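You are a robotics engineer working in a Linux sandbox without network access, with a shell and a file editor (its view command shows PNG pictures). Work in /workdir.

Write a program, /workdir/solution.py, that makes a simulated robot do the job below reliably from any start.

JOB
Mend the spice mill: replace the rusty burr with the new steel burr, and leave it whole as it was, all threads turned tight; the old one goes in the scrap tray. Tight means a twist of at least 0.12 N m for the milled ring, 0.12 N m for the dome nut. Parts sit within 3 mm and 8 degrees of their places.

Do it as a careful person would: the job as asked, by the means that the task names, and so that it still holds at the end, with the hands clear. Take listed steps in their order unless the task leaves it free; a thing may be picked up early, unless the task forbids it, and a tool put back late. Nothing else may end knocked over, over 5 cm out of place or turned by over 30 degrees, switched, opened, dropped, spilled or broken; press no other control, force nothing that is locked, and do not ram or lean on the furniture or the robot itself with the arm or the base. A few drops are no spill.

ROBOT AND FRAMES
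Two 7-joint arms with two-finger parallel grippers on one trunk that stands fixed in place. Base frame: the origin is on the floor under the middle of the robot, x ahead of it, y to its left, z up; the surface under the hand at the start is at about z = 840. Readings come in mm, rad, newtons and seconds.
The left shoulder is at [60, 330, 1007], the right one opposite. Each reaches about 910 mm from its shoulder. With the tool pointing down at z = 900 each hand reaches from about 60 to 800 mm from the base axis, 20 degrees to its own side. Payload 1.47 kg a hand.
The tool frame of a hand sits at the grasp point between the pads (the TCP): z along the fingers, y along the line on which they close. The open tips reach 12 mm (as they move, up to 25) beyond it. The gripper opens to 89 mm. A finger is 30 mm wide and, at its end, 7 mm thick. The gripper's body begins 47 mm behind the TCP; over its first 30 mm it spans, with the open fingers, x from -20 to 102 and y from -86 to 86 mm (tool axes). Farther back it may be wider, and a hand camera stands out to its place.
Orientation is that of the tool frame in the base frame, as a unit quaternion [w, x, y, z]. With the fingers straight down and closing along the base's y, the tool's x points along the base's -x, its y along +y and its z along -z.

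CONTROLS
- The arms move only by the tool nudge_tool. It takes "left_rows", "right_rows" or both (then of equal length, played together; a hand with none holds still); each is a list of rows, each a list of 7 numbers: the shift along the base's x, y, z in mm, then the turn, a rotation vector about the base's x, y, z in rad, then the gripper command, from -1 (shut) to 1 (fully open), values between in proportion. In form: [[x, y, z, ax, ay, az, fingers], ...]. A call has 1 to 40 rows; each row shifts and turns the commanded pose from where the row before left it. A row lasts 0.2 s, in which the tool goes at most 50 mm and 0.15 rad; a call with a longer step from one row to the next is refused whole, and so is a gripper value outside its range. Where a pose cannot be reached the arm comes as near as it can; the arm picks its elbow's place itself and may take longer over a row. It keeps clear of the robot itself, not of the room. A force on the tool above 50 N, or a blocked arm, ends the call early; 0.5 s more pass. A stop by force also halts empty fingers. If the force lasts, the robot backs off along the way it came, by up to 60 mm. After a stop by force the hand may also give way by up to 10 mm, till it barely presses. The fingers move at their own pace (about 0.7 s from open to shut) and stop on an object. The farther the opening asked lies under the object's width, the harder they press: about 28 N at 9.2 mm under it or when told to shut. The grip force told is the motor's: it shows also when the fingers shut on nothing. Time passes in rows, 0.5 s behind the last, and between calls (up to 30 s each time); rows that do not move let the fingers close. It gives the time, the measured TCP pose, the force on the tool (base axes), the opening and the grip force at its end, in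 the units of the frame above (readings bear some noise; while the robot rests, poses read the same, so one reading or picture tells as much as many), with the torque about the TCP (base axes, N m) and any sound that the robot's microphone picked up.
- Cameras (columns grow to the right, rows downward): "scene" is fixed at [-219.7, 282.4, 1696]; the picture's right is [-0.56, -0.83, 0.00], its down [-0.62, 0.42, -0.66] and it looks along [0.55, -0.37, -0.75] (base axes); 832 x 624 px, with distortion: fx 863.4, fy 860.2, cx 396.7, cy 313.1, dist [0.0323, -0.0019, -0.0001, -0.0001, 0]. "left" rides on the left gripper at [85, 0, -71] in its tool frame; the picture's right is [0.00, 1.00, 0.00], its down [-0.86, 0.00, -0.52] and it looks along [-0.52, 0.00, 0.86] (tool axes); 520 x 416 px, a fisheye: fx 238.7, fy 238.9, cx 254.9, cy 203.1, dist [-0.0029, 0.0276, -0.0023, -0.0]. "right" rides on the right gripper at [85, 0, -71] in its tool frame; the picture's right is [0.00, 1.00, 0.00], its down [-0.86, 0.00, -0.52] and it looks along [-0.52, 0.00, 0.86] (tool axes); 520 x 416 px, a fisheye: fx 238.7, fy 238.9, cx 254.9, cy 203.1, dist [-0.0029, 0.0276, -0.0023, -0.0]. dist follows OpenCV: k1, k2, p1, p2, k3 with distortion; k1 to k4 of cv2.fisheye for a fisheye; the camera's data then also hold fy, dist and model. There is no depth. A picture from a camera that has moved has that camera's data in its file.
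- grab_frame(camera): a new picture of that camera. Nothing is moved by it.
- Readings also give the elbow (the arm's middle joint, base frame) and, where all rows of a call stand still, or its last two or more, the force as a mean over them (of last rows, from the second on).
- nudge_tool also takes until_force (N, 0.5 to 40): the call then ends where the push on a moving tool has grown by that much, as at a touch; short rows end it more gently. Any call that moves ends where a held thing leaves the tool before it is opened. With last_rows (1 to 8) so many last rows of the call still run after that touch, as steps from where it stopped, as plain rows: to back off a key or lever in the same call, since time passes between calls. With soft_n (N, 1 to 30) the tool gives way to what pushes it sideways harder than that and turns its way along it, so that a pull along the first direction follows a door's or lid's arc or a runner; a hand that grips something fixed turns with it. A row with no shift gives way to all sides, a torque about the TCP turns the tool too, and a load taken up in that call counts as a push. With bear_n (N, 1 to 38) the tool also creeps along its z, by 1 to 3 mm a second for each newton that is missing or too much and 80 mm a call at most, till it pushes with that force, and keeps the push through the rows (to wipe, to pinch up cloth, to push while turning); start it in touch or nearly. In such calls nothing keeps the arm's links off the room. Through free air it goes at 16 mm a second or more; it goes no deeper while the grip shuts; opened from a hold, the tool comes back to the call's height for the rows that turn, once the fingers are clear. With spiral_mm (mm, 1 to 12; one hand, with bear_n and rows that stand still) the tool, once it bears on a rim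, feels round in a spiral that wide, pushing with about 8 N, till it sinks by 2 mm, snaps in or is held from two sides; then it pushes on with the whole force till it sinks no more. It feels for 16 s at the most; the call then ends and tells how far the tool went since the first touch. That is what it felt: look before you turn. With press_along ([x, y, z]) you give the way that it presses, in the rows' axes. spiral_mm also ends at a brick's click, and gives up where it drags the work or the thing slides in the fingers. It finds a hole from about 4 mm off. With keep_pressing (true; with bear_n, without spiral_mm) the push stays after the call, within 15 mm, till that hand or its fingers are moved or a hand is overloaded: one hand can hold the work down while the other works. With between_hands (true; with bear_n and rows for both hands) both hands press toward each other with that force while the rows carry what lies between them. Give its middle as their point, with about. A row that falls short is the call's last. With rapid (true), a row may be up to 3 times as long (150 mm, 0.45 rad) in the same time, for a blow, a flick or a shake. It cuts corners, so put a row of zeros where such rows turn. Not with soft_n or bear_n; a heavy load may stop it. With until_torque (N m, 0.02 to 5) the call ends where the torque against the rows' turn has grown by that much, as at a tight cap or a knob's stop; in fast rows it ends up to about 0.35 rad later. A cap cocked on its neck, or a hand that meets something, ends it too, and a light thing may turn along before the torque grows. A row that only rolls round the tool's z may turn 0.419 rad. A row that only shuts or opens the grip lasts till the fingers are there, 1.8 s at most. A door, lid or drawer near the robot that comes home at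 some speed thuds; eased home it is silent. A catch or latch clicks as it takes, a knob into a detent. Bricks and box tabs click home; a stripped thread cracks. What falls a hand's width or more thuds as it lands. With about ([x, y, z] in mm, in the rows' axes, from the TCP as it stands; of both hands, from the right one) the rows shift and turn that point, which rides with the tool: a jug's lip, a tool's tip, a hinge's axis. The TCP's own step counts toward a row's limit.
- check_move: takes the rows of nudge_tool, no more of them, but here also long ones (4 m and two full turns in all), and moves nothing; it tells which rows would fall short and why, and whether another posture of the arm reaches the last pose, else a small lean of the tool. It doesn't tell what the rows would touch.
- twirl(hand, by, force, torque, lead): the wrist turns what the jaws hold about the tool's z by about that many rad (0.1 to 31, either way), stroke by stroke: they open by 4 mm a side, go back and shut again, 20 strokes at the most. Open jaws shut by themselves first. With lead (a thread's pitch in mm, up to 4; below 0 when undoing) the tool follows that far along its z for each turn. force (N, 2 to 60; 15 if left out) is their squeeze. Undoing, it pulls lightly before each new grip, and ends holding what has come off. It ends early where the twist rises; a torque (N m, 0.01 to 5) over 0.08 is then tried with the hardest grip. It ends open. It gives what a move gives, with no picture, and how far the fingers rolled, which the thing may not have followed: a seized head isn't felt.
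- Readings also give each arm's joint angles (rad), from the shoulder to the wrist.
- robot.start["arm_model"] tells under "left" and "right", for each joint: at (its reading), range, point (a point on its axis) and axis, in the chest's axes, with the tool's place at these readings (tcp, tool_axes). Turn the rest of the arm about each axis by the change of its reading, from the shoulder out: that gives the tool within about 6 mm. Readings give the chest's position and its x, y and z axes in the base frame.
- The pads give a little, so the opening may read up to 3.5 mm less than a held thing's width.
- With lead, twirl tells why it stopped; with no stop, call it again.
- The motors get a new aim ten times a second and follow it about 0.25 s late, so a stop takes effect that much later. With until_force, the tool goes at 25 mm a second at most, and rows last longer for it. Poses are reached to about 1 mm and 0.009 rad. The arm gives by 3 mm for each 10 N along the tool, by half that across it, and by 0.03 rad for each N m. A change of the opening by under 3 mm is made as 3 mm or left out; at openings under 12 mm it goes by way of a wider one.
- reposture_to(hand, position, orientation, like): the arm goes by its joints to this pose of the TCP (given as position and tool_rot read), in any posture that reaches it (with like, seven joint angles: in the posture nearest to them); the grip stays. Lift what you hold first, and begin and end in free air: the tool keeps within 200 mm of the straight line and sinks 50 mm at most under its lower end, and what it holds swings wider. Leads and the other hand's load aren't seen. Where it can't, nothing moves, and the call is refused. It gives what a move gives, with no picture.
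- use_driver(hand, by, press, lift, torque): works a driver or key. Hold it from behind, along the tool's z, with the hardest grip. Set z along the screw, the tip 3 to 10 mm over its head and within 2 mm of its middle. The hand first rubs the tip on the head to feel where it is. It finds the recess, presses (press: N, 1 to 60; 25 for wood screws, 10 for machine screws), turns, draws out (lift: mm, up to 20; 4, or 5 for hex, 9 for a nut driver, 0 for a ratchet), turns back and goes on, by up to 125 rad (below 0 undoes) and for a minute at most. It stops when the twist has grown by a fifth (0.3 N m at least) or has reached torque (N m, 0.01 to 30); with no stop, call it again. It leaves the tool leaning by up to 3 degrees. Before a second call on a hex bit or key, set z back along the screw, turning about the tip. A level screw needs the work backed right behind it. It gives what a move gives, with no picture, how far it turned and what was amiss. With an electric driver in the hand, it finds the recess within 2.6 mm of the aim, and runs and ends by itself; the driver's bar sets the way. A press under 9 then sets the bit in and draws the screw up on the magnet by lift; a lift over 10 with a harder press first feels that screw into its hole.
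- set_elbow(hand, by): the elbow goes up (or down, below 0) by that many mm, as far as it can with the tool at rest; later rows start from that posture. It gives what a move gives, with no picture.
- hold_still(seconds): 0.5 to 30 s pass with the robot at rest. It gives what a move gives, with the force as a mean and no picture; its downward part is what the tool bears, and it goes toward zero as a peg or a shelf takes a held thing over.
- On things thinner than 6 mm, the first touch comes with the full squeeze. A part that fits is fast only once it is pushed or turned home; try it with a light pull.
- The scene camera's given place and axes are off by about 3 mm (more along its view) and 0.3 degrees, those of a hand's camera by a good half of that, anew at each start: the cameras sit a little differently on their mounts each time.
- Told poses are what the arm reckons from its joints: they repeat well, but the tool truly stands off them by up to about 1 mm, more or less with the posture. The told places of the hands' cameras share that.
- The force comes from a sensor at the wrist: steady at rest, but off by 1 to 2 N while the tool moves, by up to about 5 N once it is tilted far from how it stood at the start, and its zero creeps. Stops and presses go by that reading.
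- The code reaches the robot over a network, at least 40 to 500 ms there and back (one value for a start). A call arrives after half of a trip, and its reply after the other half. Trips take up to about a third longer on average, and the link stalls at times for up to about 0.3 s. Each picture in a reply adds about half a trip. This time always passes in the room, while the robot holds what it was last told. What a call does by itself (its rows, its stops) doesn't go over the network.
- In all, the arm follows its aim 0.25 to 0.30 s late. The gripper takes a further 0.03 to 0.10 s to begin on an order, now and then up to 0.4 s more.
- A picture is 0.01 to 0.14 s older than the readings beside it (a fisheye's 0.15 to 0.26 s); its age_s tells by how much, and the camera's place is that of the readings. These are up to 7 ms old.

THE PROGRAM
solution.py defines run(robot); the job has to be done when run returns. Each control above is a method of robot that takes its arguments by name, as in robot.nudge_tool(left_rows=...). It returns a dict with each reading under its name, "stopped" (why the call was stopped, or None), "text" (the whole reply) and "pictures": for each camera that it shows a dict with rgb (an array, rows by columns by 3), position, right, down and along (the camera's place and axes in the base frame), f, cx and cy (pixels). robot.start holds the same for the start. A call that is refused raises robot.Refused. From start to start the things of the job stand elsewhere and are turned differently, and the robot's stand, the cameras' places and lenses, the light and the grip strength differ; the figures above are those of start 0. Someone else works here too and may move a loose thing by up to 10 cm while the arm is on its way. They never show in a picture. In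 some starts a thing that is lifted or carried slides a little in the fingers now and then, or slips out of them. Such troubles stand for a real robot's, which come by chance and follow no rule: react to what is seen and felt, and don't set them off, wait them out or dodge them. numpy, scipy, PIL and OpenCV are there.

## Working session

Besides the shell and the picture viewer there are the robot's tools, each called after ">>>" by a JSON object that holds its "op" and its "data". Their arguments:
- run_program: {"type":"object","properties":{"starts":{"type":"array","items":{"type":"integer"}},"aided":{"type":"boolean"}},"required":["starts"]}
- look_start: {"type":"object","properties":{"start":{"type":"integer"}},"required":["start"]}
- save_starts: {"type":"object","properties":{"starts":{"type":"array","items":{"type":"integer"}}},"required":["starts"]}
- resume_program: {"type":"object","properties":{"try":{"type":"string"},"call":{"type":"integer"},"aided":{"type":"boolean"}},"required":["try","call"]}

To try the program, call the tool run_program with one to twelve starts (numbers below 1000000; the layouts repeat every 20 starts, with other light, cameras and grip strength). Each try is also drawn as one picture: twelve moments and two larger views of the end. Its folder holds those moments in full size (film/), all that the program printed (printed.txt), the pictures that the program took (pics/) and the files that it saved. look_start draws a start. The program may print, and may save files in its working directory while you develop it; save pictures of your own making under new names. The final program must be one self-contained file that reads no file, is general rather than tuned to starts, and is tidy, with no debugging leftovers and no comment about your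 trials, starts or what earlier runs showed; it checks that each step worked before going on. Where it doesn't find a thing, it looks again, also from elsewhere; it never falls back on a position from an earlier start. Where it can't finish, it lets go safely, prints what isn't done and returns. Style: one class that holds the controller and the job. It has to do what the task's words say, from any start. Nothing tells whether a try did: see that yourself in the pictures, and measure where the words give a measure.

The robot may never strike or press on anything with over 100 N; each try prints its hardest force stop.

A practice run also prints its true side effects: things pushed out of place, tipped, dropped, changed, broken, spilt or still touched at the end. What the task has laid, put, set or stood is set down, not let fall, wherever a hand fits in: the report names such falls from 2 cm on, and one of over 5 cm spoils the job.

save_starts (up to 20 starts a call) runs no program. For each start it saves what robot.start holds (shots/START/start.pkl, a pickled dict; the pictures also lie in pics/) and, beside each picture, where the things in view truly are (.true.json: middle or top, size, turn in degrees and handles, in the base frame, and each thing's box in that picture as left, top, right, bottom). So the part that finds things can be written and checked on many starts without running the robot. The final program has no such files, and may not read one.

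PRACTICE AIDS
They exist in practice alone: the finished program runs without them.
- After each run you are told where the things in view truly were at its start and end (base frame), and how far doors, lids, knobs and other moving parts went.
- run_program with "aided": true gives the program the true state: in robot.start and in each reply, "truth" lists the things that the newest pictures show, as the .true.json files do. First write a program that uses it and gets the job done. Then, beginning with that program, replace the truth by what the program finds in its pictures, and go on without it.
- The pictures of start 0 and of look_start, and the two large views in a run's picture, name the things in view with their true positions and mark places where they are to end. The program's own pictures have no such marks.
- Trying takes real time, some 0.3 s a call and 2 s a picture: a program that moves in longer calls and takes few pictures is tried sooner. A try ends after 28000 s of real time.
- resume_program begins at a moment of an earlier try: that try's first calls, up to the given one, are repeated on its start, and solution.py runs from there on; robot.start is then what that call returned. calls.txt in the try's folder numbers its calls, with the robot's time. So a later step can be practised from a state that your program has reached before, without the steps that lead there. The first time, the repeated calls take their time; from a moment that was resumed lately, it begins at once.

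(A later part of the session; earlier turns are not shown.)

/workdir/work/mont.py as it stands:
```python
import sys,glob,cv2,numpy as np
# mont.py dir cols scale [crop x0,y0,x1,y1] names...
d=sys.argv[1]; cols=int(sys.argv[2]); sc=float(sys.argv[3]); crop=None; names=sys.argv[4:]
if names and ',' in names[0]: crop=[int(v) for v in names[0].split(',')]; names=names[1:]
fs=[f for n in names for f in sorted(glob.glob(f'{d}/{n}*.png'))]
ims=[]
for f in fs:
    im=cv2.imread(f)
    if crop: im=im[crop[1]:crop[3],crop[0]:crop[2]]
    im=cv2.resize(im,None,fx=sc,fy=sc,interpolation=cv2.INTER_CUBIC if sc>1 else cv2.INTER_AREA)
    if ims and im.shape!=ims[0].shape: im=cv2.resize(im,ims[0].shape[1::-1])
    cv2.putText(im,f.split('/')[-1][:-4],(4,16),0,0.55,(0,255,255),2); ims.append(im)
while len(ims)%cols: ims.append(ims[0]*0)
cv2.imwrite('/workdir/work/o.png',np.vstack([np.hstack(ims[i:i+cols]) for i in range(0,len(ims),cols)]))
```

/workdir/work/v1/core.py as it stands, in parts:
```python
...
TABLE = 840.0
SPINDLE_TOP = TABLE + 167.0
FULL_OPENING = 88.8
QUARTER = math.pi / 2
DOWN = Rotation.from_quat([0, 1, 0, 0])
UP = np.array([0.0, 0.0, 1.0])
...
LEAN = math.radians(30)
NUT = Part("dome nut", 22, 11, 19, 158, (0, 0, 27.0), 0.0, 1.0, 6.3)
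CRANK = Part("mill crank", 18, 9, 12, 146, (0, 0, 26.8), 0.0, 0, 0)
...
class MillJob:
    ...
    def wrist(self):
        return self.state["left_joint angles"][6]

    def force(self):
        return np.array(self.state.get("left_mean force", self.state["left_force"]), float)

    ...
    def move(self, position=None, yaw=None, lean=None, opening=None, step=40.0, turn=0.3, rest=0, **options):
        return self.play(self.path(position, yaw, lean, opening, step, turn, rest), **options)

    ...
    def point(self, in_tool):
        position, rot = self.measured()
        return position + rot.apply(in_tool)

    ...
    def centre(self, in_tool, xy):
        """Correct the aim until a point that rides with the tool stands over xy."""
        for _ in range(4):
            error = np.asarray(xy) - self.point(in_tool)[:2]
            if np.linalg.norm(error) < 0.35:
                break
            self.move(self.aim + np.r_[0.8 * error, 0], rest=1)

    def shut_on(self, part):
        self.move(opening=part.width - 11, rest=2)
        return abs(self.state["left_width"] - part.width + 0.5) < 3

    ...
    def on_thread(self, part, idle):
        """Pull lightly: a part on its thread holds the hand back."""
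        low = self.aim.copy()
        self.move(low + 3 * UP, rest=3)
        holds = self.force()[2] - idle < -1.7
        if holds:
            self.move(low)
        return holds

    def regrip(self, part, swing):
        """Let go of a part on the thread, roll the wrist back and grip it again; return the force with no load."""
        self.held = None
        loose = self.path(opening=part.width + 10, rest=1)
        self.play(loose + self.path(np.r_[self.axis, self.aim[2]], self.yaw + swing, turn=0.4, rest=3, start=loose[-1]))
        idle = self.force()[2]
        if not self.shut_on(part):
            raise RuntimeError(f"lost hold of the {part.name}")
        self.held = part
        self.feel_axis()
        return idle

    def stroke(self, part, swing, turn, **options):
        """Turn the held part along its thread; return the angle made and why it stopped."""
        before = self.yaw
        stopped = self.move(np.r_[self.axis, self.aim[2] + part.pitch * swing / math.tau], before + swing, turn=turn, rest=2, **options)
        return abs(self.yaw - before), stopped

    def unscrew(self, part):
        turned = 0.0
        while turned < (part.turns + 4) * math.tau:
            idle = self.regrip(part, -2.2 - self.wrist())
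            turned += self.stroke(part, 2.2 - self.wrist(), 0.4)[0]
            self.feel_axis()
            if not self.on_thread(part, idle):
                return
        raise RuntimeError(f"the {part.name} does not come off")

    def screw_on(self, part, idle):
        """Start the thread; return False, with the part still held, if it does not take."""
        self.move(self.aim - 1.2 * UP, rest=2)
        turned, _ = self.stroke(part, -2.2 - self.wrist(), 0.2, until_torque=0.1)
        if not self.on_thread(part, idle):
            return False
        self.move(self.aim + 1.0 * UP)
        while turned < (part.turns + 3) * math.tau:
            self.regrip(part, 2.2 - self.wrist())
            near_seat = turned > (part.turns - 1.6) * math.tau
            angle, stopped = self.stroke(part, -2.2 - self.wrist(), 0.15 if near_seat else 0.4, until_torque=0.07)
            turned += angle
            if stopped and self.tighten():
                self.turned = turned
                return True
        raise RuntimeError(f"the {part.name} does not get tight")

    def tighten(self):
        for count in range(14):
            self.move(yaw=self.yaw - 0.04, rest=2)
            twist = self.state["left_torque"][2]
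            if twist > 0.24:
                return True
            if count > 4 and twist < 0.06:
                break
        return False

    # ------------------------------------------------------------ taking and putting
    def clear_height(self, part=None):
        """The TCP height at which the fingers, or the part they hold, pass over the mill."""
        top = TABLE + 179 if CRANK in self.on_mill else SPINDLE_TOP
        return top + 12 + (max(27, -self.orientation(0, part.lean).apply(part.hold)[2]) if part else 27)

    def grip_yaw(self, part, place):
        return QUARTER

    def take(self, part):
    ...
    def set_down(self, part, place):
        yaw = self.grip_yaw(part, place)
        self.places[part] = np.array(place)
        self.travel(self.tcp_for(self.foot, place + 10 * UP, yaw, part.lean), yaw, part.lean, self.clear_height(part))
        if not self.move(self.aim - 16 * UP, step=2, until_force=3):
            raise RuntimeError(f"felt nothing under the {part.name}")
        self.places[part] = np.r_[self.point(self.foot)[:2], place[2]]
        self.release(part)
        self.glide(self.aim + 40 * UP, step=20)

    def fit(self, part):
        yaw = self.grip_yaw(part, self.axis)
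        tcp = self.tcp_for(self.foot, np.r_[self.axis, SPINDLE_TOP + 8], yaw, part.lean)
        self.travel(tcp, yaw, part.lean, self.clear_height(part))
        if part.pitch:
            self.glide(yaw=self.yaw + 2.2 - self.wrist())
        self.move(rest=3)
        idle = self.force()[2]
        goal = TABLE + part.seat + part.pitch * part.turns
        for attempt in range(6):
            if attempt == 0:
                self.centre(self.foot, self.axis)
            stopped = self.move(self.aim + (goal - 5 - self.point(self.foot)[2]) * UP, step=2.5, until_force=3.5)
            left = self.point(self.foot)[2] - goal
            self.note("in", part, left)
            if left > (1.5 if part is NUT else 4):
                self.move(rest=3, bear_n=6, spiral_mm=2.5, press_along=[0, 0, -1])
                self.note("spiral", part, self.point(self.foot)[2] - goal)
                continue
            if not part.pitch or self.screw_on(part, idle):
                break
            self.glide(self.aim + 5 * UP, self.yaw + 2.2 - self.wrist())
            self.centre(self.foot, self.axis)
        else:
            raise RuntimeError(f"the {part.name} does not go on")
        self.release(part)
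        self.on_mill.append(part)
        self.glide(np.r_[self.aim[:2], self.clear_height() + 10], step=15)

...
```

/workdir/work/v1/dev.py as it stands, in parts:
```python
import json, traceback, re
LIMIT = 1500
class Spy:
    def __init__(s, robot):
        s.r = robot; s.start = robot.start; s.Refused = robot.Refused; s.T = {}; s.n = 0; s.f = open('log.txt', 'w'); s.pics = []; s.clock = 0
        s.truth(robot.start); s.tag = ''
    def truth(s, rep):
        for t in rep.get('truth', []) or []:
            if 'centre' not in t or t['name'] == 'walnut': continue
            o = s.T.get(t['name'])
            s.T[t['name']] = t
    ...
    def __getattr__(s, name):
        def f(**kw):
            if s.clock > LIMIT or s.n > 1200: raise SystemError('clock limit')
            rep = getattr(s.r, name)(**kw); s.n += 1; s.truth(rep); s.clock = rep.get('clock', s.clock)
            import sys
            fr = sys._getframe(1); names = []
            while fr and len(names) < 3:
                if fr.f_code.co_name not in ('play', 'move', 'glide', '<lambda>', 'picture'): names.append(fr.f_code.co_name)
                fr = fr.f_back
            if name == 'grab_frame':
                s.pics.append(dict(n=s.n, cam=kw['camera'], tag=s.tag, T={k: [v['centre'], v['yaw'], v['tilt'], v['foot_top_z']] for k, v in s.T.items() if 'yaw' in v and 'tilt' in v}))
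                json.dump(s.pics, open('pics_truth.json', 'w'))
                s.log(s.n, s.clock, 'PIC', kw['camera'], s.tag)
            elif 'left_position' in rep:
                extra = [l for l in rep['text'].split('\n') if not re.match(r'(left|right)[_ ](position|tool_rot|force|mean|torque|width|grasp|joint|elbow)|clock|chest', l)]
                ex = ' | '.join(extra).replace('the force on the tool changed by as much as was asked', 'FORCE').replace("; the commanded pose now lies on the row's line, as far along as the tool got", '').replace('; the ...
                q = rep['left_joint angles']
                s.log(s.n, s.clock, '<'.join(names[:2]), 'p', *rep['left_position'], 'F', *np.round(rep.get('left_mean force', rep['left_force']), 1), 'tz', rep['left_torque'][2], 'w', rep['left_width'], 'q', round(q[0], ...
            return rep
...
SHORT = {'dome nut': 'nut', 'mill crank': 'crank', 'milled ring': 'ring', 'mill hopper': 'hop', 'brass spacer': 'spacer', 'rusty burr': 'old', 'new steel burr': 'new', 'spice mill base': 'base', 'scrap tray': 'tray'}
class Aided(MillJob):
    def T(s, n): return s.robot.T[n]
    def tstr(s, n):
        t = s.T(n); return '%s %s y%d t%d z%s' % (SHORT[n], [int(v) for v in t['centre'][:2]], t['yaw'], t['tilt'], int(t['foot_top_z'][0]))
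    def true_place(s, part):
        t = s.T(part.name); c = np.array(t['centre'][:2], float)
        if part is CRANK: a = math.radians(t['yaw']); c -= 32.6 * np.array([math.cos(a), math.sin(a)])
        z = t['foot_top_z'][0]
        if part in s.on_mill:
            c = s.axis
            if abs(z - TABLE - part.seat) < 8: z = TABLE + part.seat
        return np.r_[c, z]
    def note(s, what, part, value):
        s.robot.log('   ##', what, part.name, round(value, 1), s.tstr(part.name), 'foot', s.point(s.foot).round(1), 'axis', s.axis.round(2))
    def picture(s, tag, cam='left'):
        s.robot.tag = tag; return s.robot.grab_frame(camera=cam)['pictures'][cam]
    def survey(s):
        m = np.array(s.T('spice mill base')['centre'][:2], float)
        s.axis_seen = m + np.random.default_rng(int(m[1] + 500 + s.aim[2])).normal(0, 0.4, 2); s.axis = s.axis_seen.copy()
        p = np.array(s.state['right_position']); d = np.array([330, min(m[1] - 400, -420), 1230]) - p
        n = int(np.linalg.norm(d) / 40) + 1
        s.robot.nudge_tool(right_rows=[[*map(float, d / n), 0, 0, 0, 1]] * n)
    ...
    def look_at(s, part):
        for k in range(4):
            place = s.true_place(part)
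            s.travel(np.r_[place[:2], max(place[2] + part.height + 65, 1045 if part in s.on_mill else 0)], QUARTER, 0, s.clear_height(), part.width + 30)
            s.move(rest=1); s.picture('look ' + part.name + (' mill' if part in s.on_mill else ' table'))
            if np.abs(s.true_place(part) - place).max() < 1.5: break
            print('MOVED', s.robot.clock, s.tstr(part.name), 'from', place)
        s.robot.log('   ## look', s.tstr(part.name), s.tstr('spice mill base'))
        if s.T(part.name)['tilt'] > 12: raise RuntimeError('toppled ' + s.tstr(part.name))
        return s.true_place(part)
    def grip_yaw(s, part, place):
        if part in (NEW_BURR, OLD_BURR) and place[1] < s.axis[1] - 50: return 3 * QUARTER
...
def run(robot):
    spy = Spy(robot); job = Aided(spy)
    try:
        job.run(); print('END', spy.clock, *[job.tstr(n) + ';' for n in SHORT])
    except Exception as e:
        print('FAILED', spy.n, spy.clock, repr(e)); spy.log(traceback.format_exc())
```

```bash
cd /workdir; for s in 13 8; do echo == $s; grep '##' runs/016_start$s/log.txt | awk '/variant/{printf "\n%s %s %s: ",$2,$3,$4; next} /until/{printf "[u%s tz%s n%s %s] ",$3,$5,$7,($19!="")?"STOP":"-"; next} {printf "(%s %s n%s c%s) ",substr($2,1,2),$4,$6,$8}'; echo; done; for s in 13 1 8 6; do grep '##' runs/016_start$s/log.txt | tail -1;  grep -h "run<\|twirl\|fingers rolled" runs/016_start$s/log.txt | tail -1 | cut -c1-330; done
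```

```text
== 13
(un -0.11 n-90.0 c-90.0) (un -0.1 n-89.0 c-90.0) (un -0.17 n-89.0 c-89.0) (un -0.13 n-89.0 c-89.0) (lo -0.02 n-60.0 c-88.0) 
variant 1025 0.04: (ti 0.05 n-69.0 c-88.0) (ti 0.09 n-78.0 c-88.0) (ti 0.14 n-83.0 c-89.0) (ti 0.17 n-85.0 c-89.0) (ti 0.18 n-89.0 c-90.0) (ti 0.14 n-91.0 c-90.0) (ti 0.1 n-91.0 c-90.0) (ti 0.14 n-91.0 c-91.0) [u0.16 tz-0.08 n-91.0 STOP] [u0.20 tz-0.09 n-91.0 STOP] [u0.25 tz0.11 n-93.0 -] (un -0.09 n-92.0 c-92.0) (un -0.16 n-92.0 c-91.0) (un -0.09 n-92.0 c-91.0) (un -0.17 n-91.0 c-91.0) (lo -0.02 n-70.0 c-89.0) 
variant 1018 0.04: (ti 0.08 n-79.0 c-89.0) (ti 0.19 n-85.0 c-89.0) (ti 0.15 n-87.0 c-90.0) (ti 0.17 n-88.0 c-90.0) (ti 0.12 n-89.0 c-91.0) (ti 0.12 n-89.0 c-91.0) (ti 0.13 n-89.0 c-91.0) (ti 0.16 n-90.0 c-92.0) [u0.16 tz-0.11 n-90.0 STOP] [u0.20 tz0.15 n-91.0 -] [u0.25 tz0.12 n-92.0 -] (un -0.11 n-92.0 c-93.0) (un -0.18 n-92.0 c-93.0) (un -0.14 n-91.0 c-93.0) (un -0.17 n-91.0 c-93.0) (lo -0.03 n-72.0 c-91.0) 
variant 1018 0.15: (ti 0.13 n-84.0 c-91.0) (ti 0.14 n-87.0 c-91.0) (ti 0.18 n-89.0 c-91.0) (ti 0.16 n-89.0 c-91.0) (ti 0.07 n-90.0 c-92.0) (ti 0.12 n-90.0 c-92.0) (ti 0.15 n-90.0 c-92.0) (ti 0.14 n-91.0 c-92.0) [u0.16 tz-0.12 n-91.0 STOP] [u0.20 tz-0.1 n-91.0 STOP] [u0.25 tz0.14 n-91.0 -] (un -0.14 n-91.0 c-93.0) (un -0.12 n-91.0 c-92.0) (un -0.13 n-90.0 c-92.0) (un -0.12 n-90.0 c-92.0) (lo 0.01 n-60.0 c-91.0) 
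variant 1025 0.15: (ti 0.05 n-77.0 c-91.0) (ti 0.13 n-85.0 c-92.0) (ti 0.16 n-90.0 c-92.0) (ti 0.11 n-90.0 c-92.0) (ti 0.15 n-91.0 c-92.0) (ti 0.14 n-91.0 c-92.0) (ti 0.13 n-91.0 c-93.0) (ti 0.19 n-91.0 c-93.0) [u0.16 tz-0.11 n-92.0 STOP] [u0.20 tz-0.08 n-92.0 STOP] [u0.25 tz-0.1 n-92.0 STOP] (un -0.08 n-91.0 c-93.0) (un -0.13 n-91.0 c-93.0) (un -0.14 n-91.0 c-92.0) (un -0.15 n-91.0 c-92.0) (lo -0.01 n-62.0 c-91.0) (tw -0.01 n-93.0 c-94.0) 
== 8
(un -0.13 n-90.0 c-90.0) (un -0.1 n-89.0 c-90.0) (un -0.16 n-89.0 c-89.0) (un -0.18 n-85.0 c-89.0) (lo -0.01 n-58.0 c-89.0) 
variant 1025 0.04: (ti 0.0 n-67.0 c-89.0) (ti 0.06 n-76.0 c-89.0) (ti 0.12 n-82.0 c-89.0) (ti 0.17 n-85.0 c-89.0) (ti 0.09 n-86.0 c-90.0) (ti 0.13 n-88.0 c-90.0) (ti 0.13 n-89.0 c-91.0) (ti 0.09 n-89.0 c-91.0) [u0.16 tz-0.14 n-89.0 STOP] [u0.20 tz-0.11 n-89.0 STOP] [u0.25 tz0.14 n-91.0 -] (un -0.17 n-91.0 c-92.0) (un -0.03 n-90.0 c-92.0) (un -0.15 n-90.0 c-91.0) (un -0.11 n-90.0 c-91.0) (lo -0.02 n-57.0 c-90.0) 
variant 1018 0.04: (ti 0.01 n-66.0 c-90.0) (ti 0.06 n-75.0 c-90.0) (ti 0.12 n-83.0 c-90.0) (ti 0.15 n-87.0 c-91.0) (ti 0.12 n-87.0 c-91.0) (ti 0.17 n-88.0 c-91.0) (ti 0.08 n-88.0 c-92.0) (ti 0.06 n-88.0 c-92.0) [u0.16 tz-0.09 n-89.0 STOP] [u0.20 tz-0.1 n-89.0 STOP] [u0.25 tz0.1 n-90.0 -] (un -0.13 n-90.0 c-93.0) (un -0.15 n-90.0 c-93.0) (un -0.04 n-89.0 c-92.0) (un -0.17 n-84.0 c-92.0) (lo 0.0 n-59.0 c-92.0) 
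variant 1018 0.15: (ti 0.03 n-75.0 c-92.0) (ti 0.17 n-86.0 c-92.0) (ti 0.16 n-86.0 c-92.0) (ti 0.05 n-88.0 c-93.0) (ti 0.1 n-89.0 c-93.0) (ti 0.17 n-89.0 c-93.0) (ti 0.06 n-89.0 c-93.0) (ti 0.12 n-89.0 c-93.0) [u0.16 tz-0.13 n-90.0 STOP] [u0.20 tz0.15 n-90.0 -] [u0.25 tz0.12 n-91.0 -] (un -0.14 n-90.0 c-94.0) (un -0.06 n-90.0 c-94.0) (un -0.14 n-90.0 c-94.0) (un -0.13 n-84.0 c-93.0) (lo -0.01 n-58.0 c-93.0) 
variant 1025 0.15: (ti 0.03 n-75.0 c-93.0) (ti 0.12 n-87.0 c-93.0) (ti 0.17 n-87.0 c-93.0) (ti 0.12 n-89.0 c-94.0) (ti 0.15 n-90.0 c-94.0) (ti 0.18 n-90.0 c-94.0) (ti 0.07 n-90.0 c-94.0) (ti 0.09 n-90.0 c-94.0) [u0.16 tz-0.13 n-90.0 STOP] [u0.20 tz-0.11 n-90.0 STOP] [u0.25 tz0.14 n-91.0 -] (un -0.17 n-91.0 c-95.0) (un -0.09 n-90.0 c-94.0) (un -0.15 n-90.0 c-94.0) (un -0.13 n-86.0 c-94.0) (lo -0.02 n-60.0 c-93.0) (tw -0.01 n-90.0 c-94.0) 
   ## twirl tz -0.01 nut -93.0 crank -94.0 ring -92.0 base -90.0 hand 200 gf 0.0 32.4 
   ## twirl tz -0.01 nut -93.0 crank -94.0 ring -92.0 base -90.0 hand 200 gf 0.0 32.4 
   ## twirl tz -0.02 nut -91.0 crank -96.0 ring -93.0 base -90.0 hand 151 gf 0.1 32.4 
   ## twirl tz -0.02 nut -91.0 crank -96.0 ring -93.0 base -90.0 hand 151 gf 0.1 32.4 
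   ## twirl tz -0.01 nut -90.0 crank -94.0 ring -92.0 base -90.0 hand 202 gf 0.0 32.4 the twist at the wrist rose to the torqu
   ## twirl tz -0.01 nut -90.0 crank -94.0 ring -92.0 base -90.0 hand 202 gf 0.0 32.4 the twist at the wrist rose to the torqu
   ## twirl tz 0.01 nut -91.0 crank -92.0 ring -91.0 base -90.0 hand 200 gf 0.1 32.4 
   ## twirl tz 0.01 nut -91.0 crank -92.0 ring -91.0 base -90.0 hand 200 gf 0.1 32.4 
```

```bash
cd /workdir; for s in 13 1 8 6; do grep '##' runs/016_start$s/log.txt | head -3 | tail -1;  grep '##' runs/016_start$s/log.txt | awk '/variant/{n++; printf "\n"} n==1 || n==2 {if($2=="tight") printf "(%s n%s) ",$4,$6}'; echo; done; grep -h "twist at" runs/016_start8/log.txt | head -1 | cut -c1-400; python3 work/mont.py runs/015_start13/pics 5 0.72 005 009 012 014 017 020 023 087 090 103 106 167 170 191 194 211 214 229 232 253; ls runs/015_start13/pics/*.png | xargs -n1 basename | tr '\n' ' '; grep PIC runs/015_start13/log.txt | cut -d' ' -f1,5- | tr '\n' ';'
```

```text
   ## undo tz -0.17 nut -89.0 crank -89.0 ring -90.0 base -90.0 hand 157 gf 25.2 21.6 

(0.05 n-69.0) (0.09 n-78.0) (0.14 n-83.0) (0.17 n-85.0) (0.18 n-89.0) (0.14 n-91.0) (0.1 n-91.0) (0.14 n-91.0) 
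(0.08 n-79.0) (0.19 n-85.0) (0.15 n-87.0) (0.17 n-88.0) (0.12 n-89.0) (0.12 n-89.0) (0.13 n-89.0) (0.16 n-90.0) 


   ## undo tz -0.05 nut -70.0 crank -89.0 ring -90.0 base -90.0 hand 146 gf 26.1 21.3 

(0.04 n-70.0) (0.08 n-79.0) (0.14 n-87.0) (0.16 n-89.0) (0.09 n-89.0) (0.1 n-89.0) (0.1 n-89.0) (0.14 n-90.0) 
(0.13 n-86.0) (0.1 n-86.0) (0.13 n-86.0) (0.18 n-87.0) (0.06 n-87.0) (0.12 n-87.0) (0.13 n-88.0) (0.1 n-88.0) 


   ## undo tz -0.16 nut -89.0 crank -89.0 ring -90.0 base -90.0 hand 170 gf 25.4 21.1 

(0.0 n-67.0) (0.06 n-76.0) (0.12 n-82.0) (0.17 n-85.0) (0.09 n-86.0) (0.13 n-88.0) (0.13 n-89.0) (0.09 n-89.0) 
(0.01 n-66.0) (0.06 n-75.0) (0.12 n-83.0) (0.15 n-87.0) (0.12 n-87.0) (0.17 n-88.0) (0.08 n-88.0) (0.06 n-88.0) 


   ## undo tz -0.13 nut -89.0 crank -89.0 ring -90.0 base -90.0 hand 157 gf 24.9 21.6 

(0.06 n-73.0) (0.12 n-82.0) (0.14 n-83.0) (0.17 n-85.0) (0.17 n-89.0) (0.1 n-90.0) (0.1 n-90.0) (0.15 n-90.0) 
(0.11 n-90.0) (0.08 n-90.0) (0.14 n-90.0) (0.1 n-90.0) (0.21 n-91.0) (0.11 n-91.0) (0.07 n-91.0) (0.18 n-91.0) 


140 238.7 run<<module> p 470.0 20.0 1024.6 F 0.1 0.1 0.5 tz -0.01 w 32.4 q 0.5 0.8 fingers rolled: 0.82 | strokes: 2 | stopped: the twist at the wrist rose to the torque asked for
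000_left.png 000_right.png 000_scene.png 005_left.png 009_left.png 012_left.png 013_scene.png 017_left.png 020_left.png 024_left.png 027_left.png 110_left.png 115_left.png 129_left.png 133_left.png 203_left.png 207_left.png 228_left.png 233_left.png 250_left.png 254_left.png 269_left.png 275_left.png 295_left.png 299_left.png 317_left.png 321_left.png 347_left.png 351_left.png 411_left.png 415_left.png 441_left.png 445_left.png 552_left.png 4 survey0;7 survey1;10 survey2;11 scene;14 calib3;17 calib2;20 calib1;23 look dome nut mill;87 after dome nut table;91 look mill crank mill;103 after mill crank table;107 look milled ring mill;167 after milled ring table;171 look mill hopper mill;191 after mill hopper table;195 look brass spacer mill;211 after brass spacer table;215 look rusty burr mill;229 after rusty burr table;234 look new steel burr table;253 after new steel burr mill;257 look brass spacer table;274 after brass spacer mill;278 look mill hopper table;302 after mill hopper mill;306 look milled ring table;362 after milled ring mill;366 look mill crank table;391 after mill crank mill;395 look dome nut table;497 after dome nut mill;
```

```bash
cd /workdir; python3 work/mont.py runs/015_start13/pics 5 0.74 005 009 012 017 024 115 133 207 233 254 275 299 321 351 415 445 110 129 295 552
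```

```text
(no output)
```

View /workdir/work/o.png

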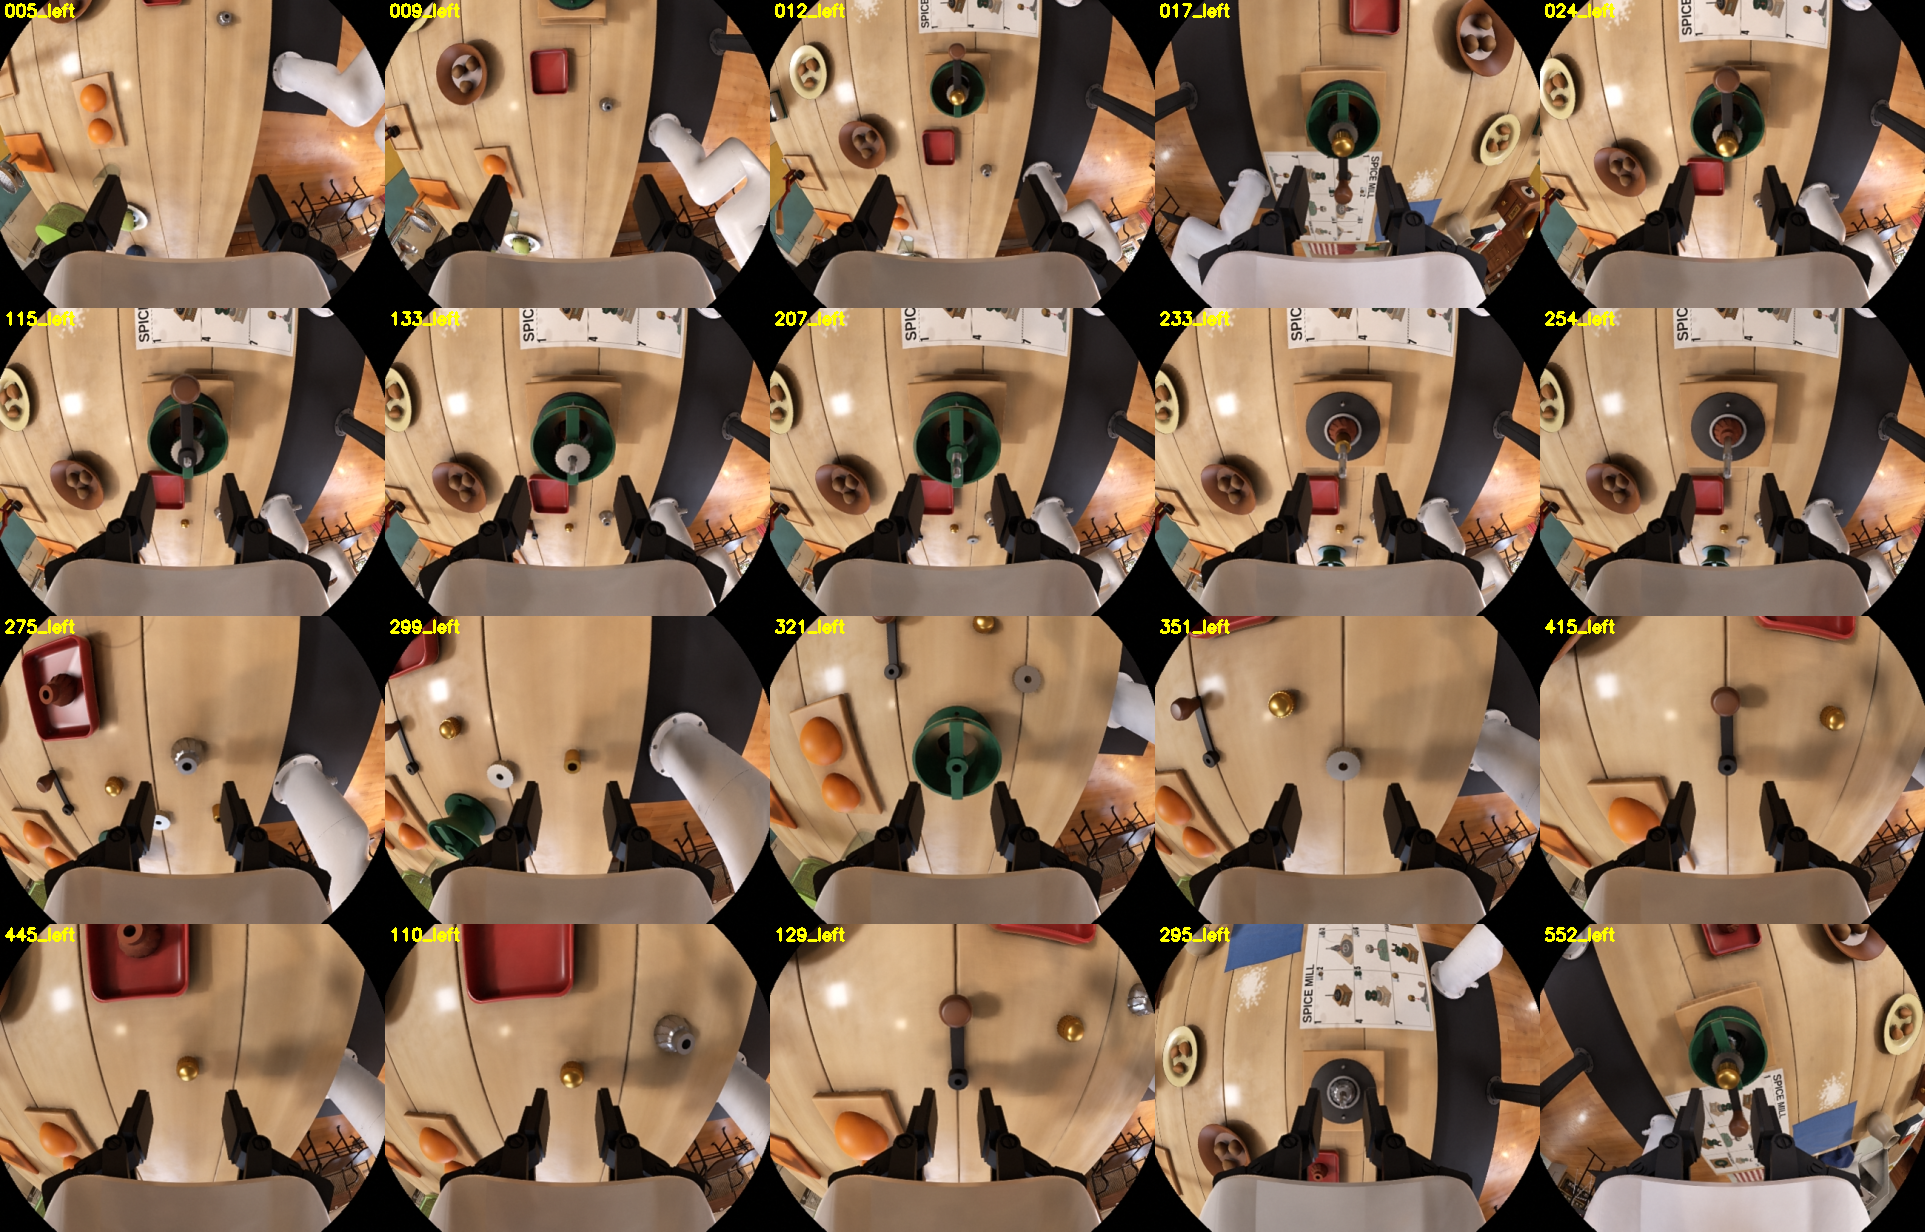

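```bash
cd /workdir/work/v1; python3 - <<'E'
s=open('core.py').read()
a=s.index("    def screw_on("); b=s.index("    # ------------------------------------------------------------ taking and putting")
s=s[:a]+'''    def screw_on(self, part, idle):
        """Start the thread and turn it tight; return False, with the part still held, if it does not take."""
        self.move(self.aim - 1.2 * UP, rest=2)
        turned, _ = self.stroke(part, -2.2 - self.wrist(), 0.2, until_torque=0.1)
        if not self.on_thread(part, idle):
            return False
        self.move(self.aim + 1.0 * UP)
        for _ in range(STROKES):
            self.regrip(part, 2.2 - self.wrist())
            near_seat = turned > (part.turns - 1.2) * math.tau
            angle, stopped = self.stroke(part, -2.2 - self.wrist(), 0.15 if near_seat else 0.4, until_torque=0.08)
            turned += angle
            if stopped and self.tighten():
                self.turned = turned
                return True
        raise RuntimeError(f"the {part.name} does not get tight")

    def tighten(self):
        """Turn on in small steps until the twist that the wrist feels at rest is well over the one asked for."""
        twists = []
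        for _ in range(10):
            self.move(yaw=self.yaw - 0.08)
            twists.append(self.state["left_torque"][2] - self.idle_twist)
            if twists[-1] > 0.22 or sum(t > 0.155 for t in twists) >= 2:
                return True
            if len(twists) > 3 and max(twists) < 0.05:
                break
        return max(twists) > 0.145

'''+s[b:]
s=s.replace("FULL_OPENING = 88.8\n","FULL_OPENING = 88.8\nSTROKES = 13\n")
s=s.replace("""        turned = 0.0
        while turned < (part.turns + 4) * math.tau:
            idle = self.regrip(part, -2.2 - self.wrist())
            turned += self.stroke(part, 2.2 - self.wrist(), 0.4)[0]
""","""        for _ in range(STROKES):
            idle = self.regrip(part, -2.2 - self.wrist())
            self.stroke(part, 2.2 - self.wrist(), 0.4)
""")
s=s.replace("""        idle = self.force()[2]
        if not self.shut_on""","""        idle, self.idle_twist = self.force()[2], self.state["left_torque"][2]
        if not self.shut_on""")
s=s.replace("1.0, 6.3)","1.0, 6.0)").replace("low + 3 * UP","low + 2.5 * UP")
s=s.replace("self.move(opening=part.width - 11, rest=2)","self.move(opening=0, rest=1)")
s=s.replace("""        for _ in range(4):
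            error = np.asarray(xy) - self.point(in_tool)[:2]
            if np.linalg.norm(error) < 0.35:
                break
            self.move(self.aim + np.r_[0.8 * error, 0], rest=1)""","""        for _ in range(2):
            error = np.asarray(xy) - self.point(in_tool)[:2]
            if np.linalg.norm(error) < 0.55:
                break
            self.move(self.aim + np.r_[error * (1 - 0.4 / np.linalg.norm(error)), 0])""")
s=s.replace("""        self.move(rest=3)
        idle = self.force()[2]
        goal""","""        self.move(rest=3)
        self.note("over", part, 0)
        idle = self.force()[2]
        goal""")
s=s.replace("""        if not self.move(self.aim - 16 * UP""","""        self.note("above", part, 0)
        if not self.move(self.aim - 16 * UP""")
open('core.py','w').write(s)
s=open('dev.py').read()
s=s.replace("""'axis', s.axis.round(2))
    def picture""","""'axis', s.axis.round(2))
        if what in ('over', 'above'):
            t = s.T(part.name); c = np.array(t['centre'], float); a = math.radians(t['yaw'])
            if part is CRANK: c -= [32.6 * math.cos(a), 32.6 * math.sin(a), 4 + 6.5]
            d = c - part.height / 2 * UP * (1 if part is not CRANK else 1) - s.point(s.foot)
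            if (np.abs(d).max() > 2.2 or t['tilt'] > 2) and (part is not CRANK or what == 'over'): print('SLID', s.robot.n, what, part.name, d.round(1), 'tilt', t['tilt']); s.picture('slid ' + part.name)
        if what == 'spiral': print('SPIRAL', s.robot.n, part.name, round(value, 1))
    def picture""")
s=s.replace("        return s.true_place(part)\n","        return s.true_place(part) + (part not in s.on_mill) * np.r_[RNG.normal(0, 0.6, 2), 0]\n")
s=s.replace("class Aided(","RNG = np.random.default_rng()\nclass Aided(")
s=s.replace("if abs(z - TABLE - part.seat) < 8:","if abs(z - TABLE - part.seat) < (8 if part is CRANK else 2):")
s=s.replace("job.run(); print('END', spy.clock, *[job.tstr(n) + ';' for n in SHORT])","job.run(); print('END', spy.clock, job.tstr('mill crank'), 'gf', max(spy.gf))")
s=s.replace("s.truth(robot.start); s.tag = ''","s.truth(robot.start); s.tag = ''; s.gf = [0]")
s=s.replace("q = rep['left_joint angles']","q = rep['left_joint angles']; s.gf.append(rep['left_grasp_force'])")
s=s.replace("LIMIT = 1500","LIMIT = 1150")
open('dev.py','w').write(s)
E
cat core.py dev.py > ../../solution.py; cd ../..; python3 -c "import solution"; rm -rf runs/012_* runs/016_*
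```

```text
(no output)
```

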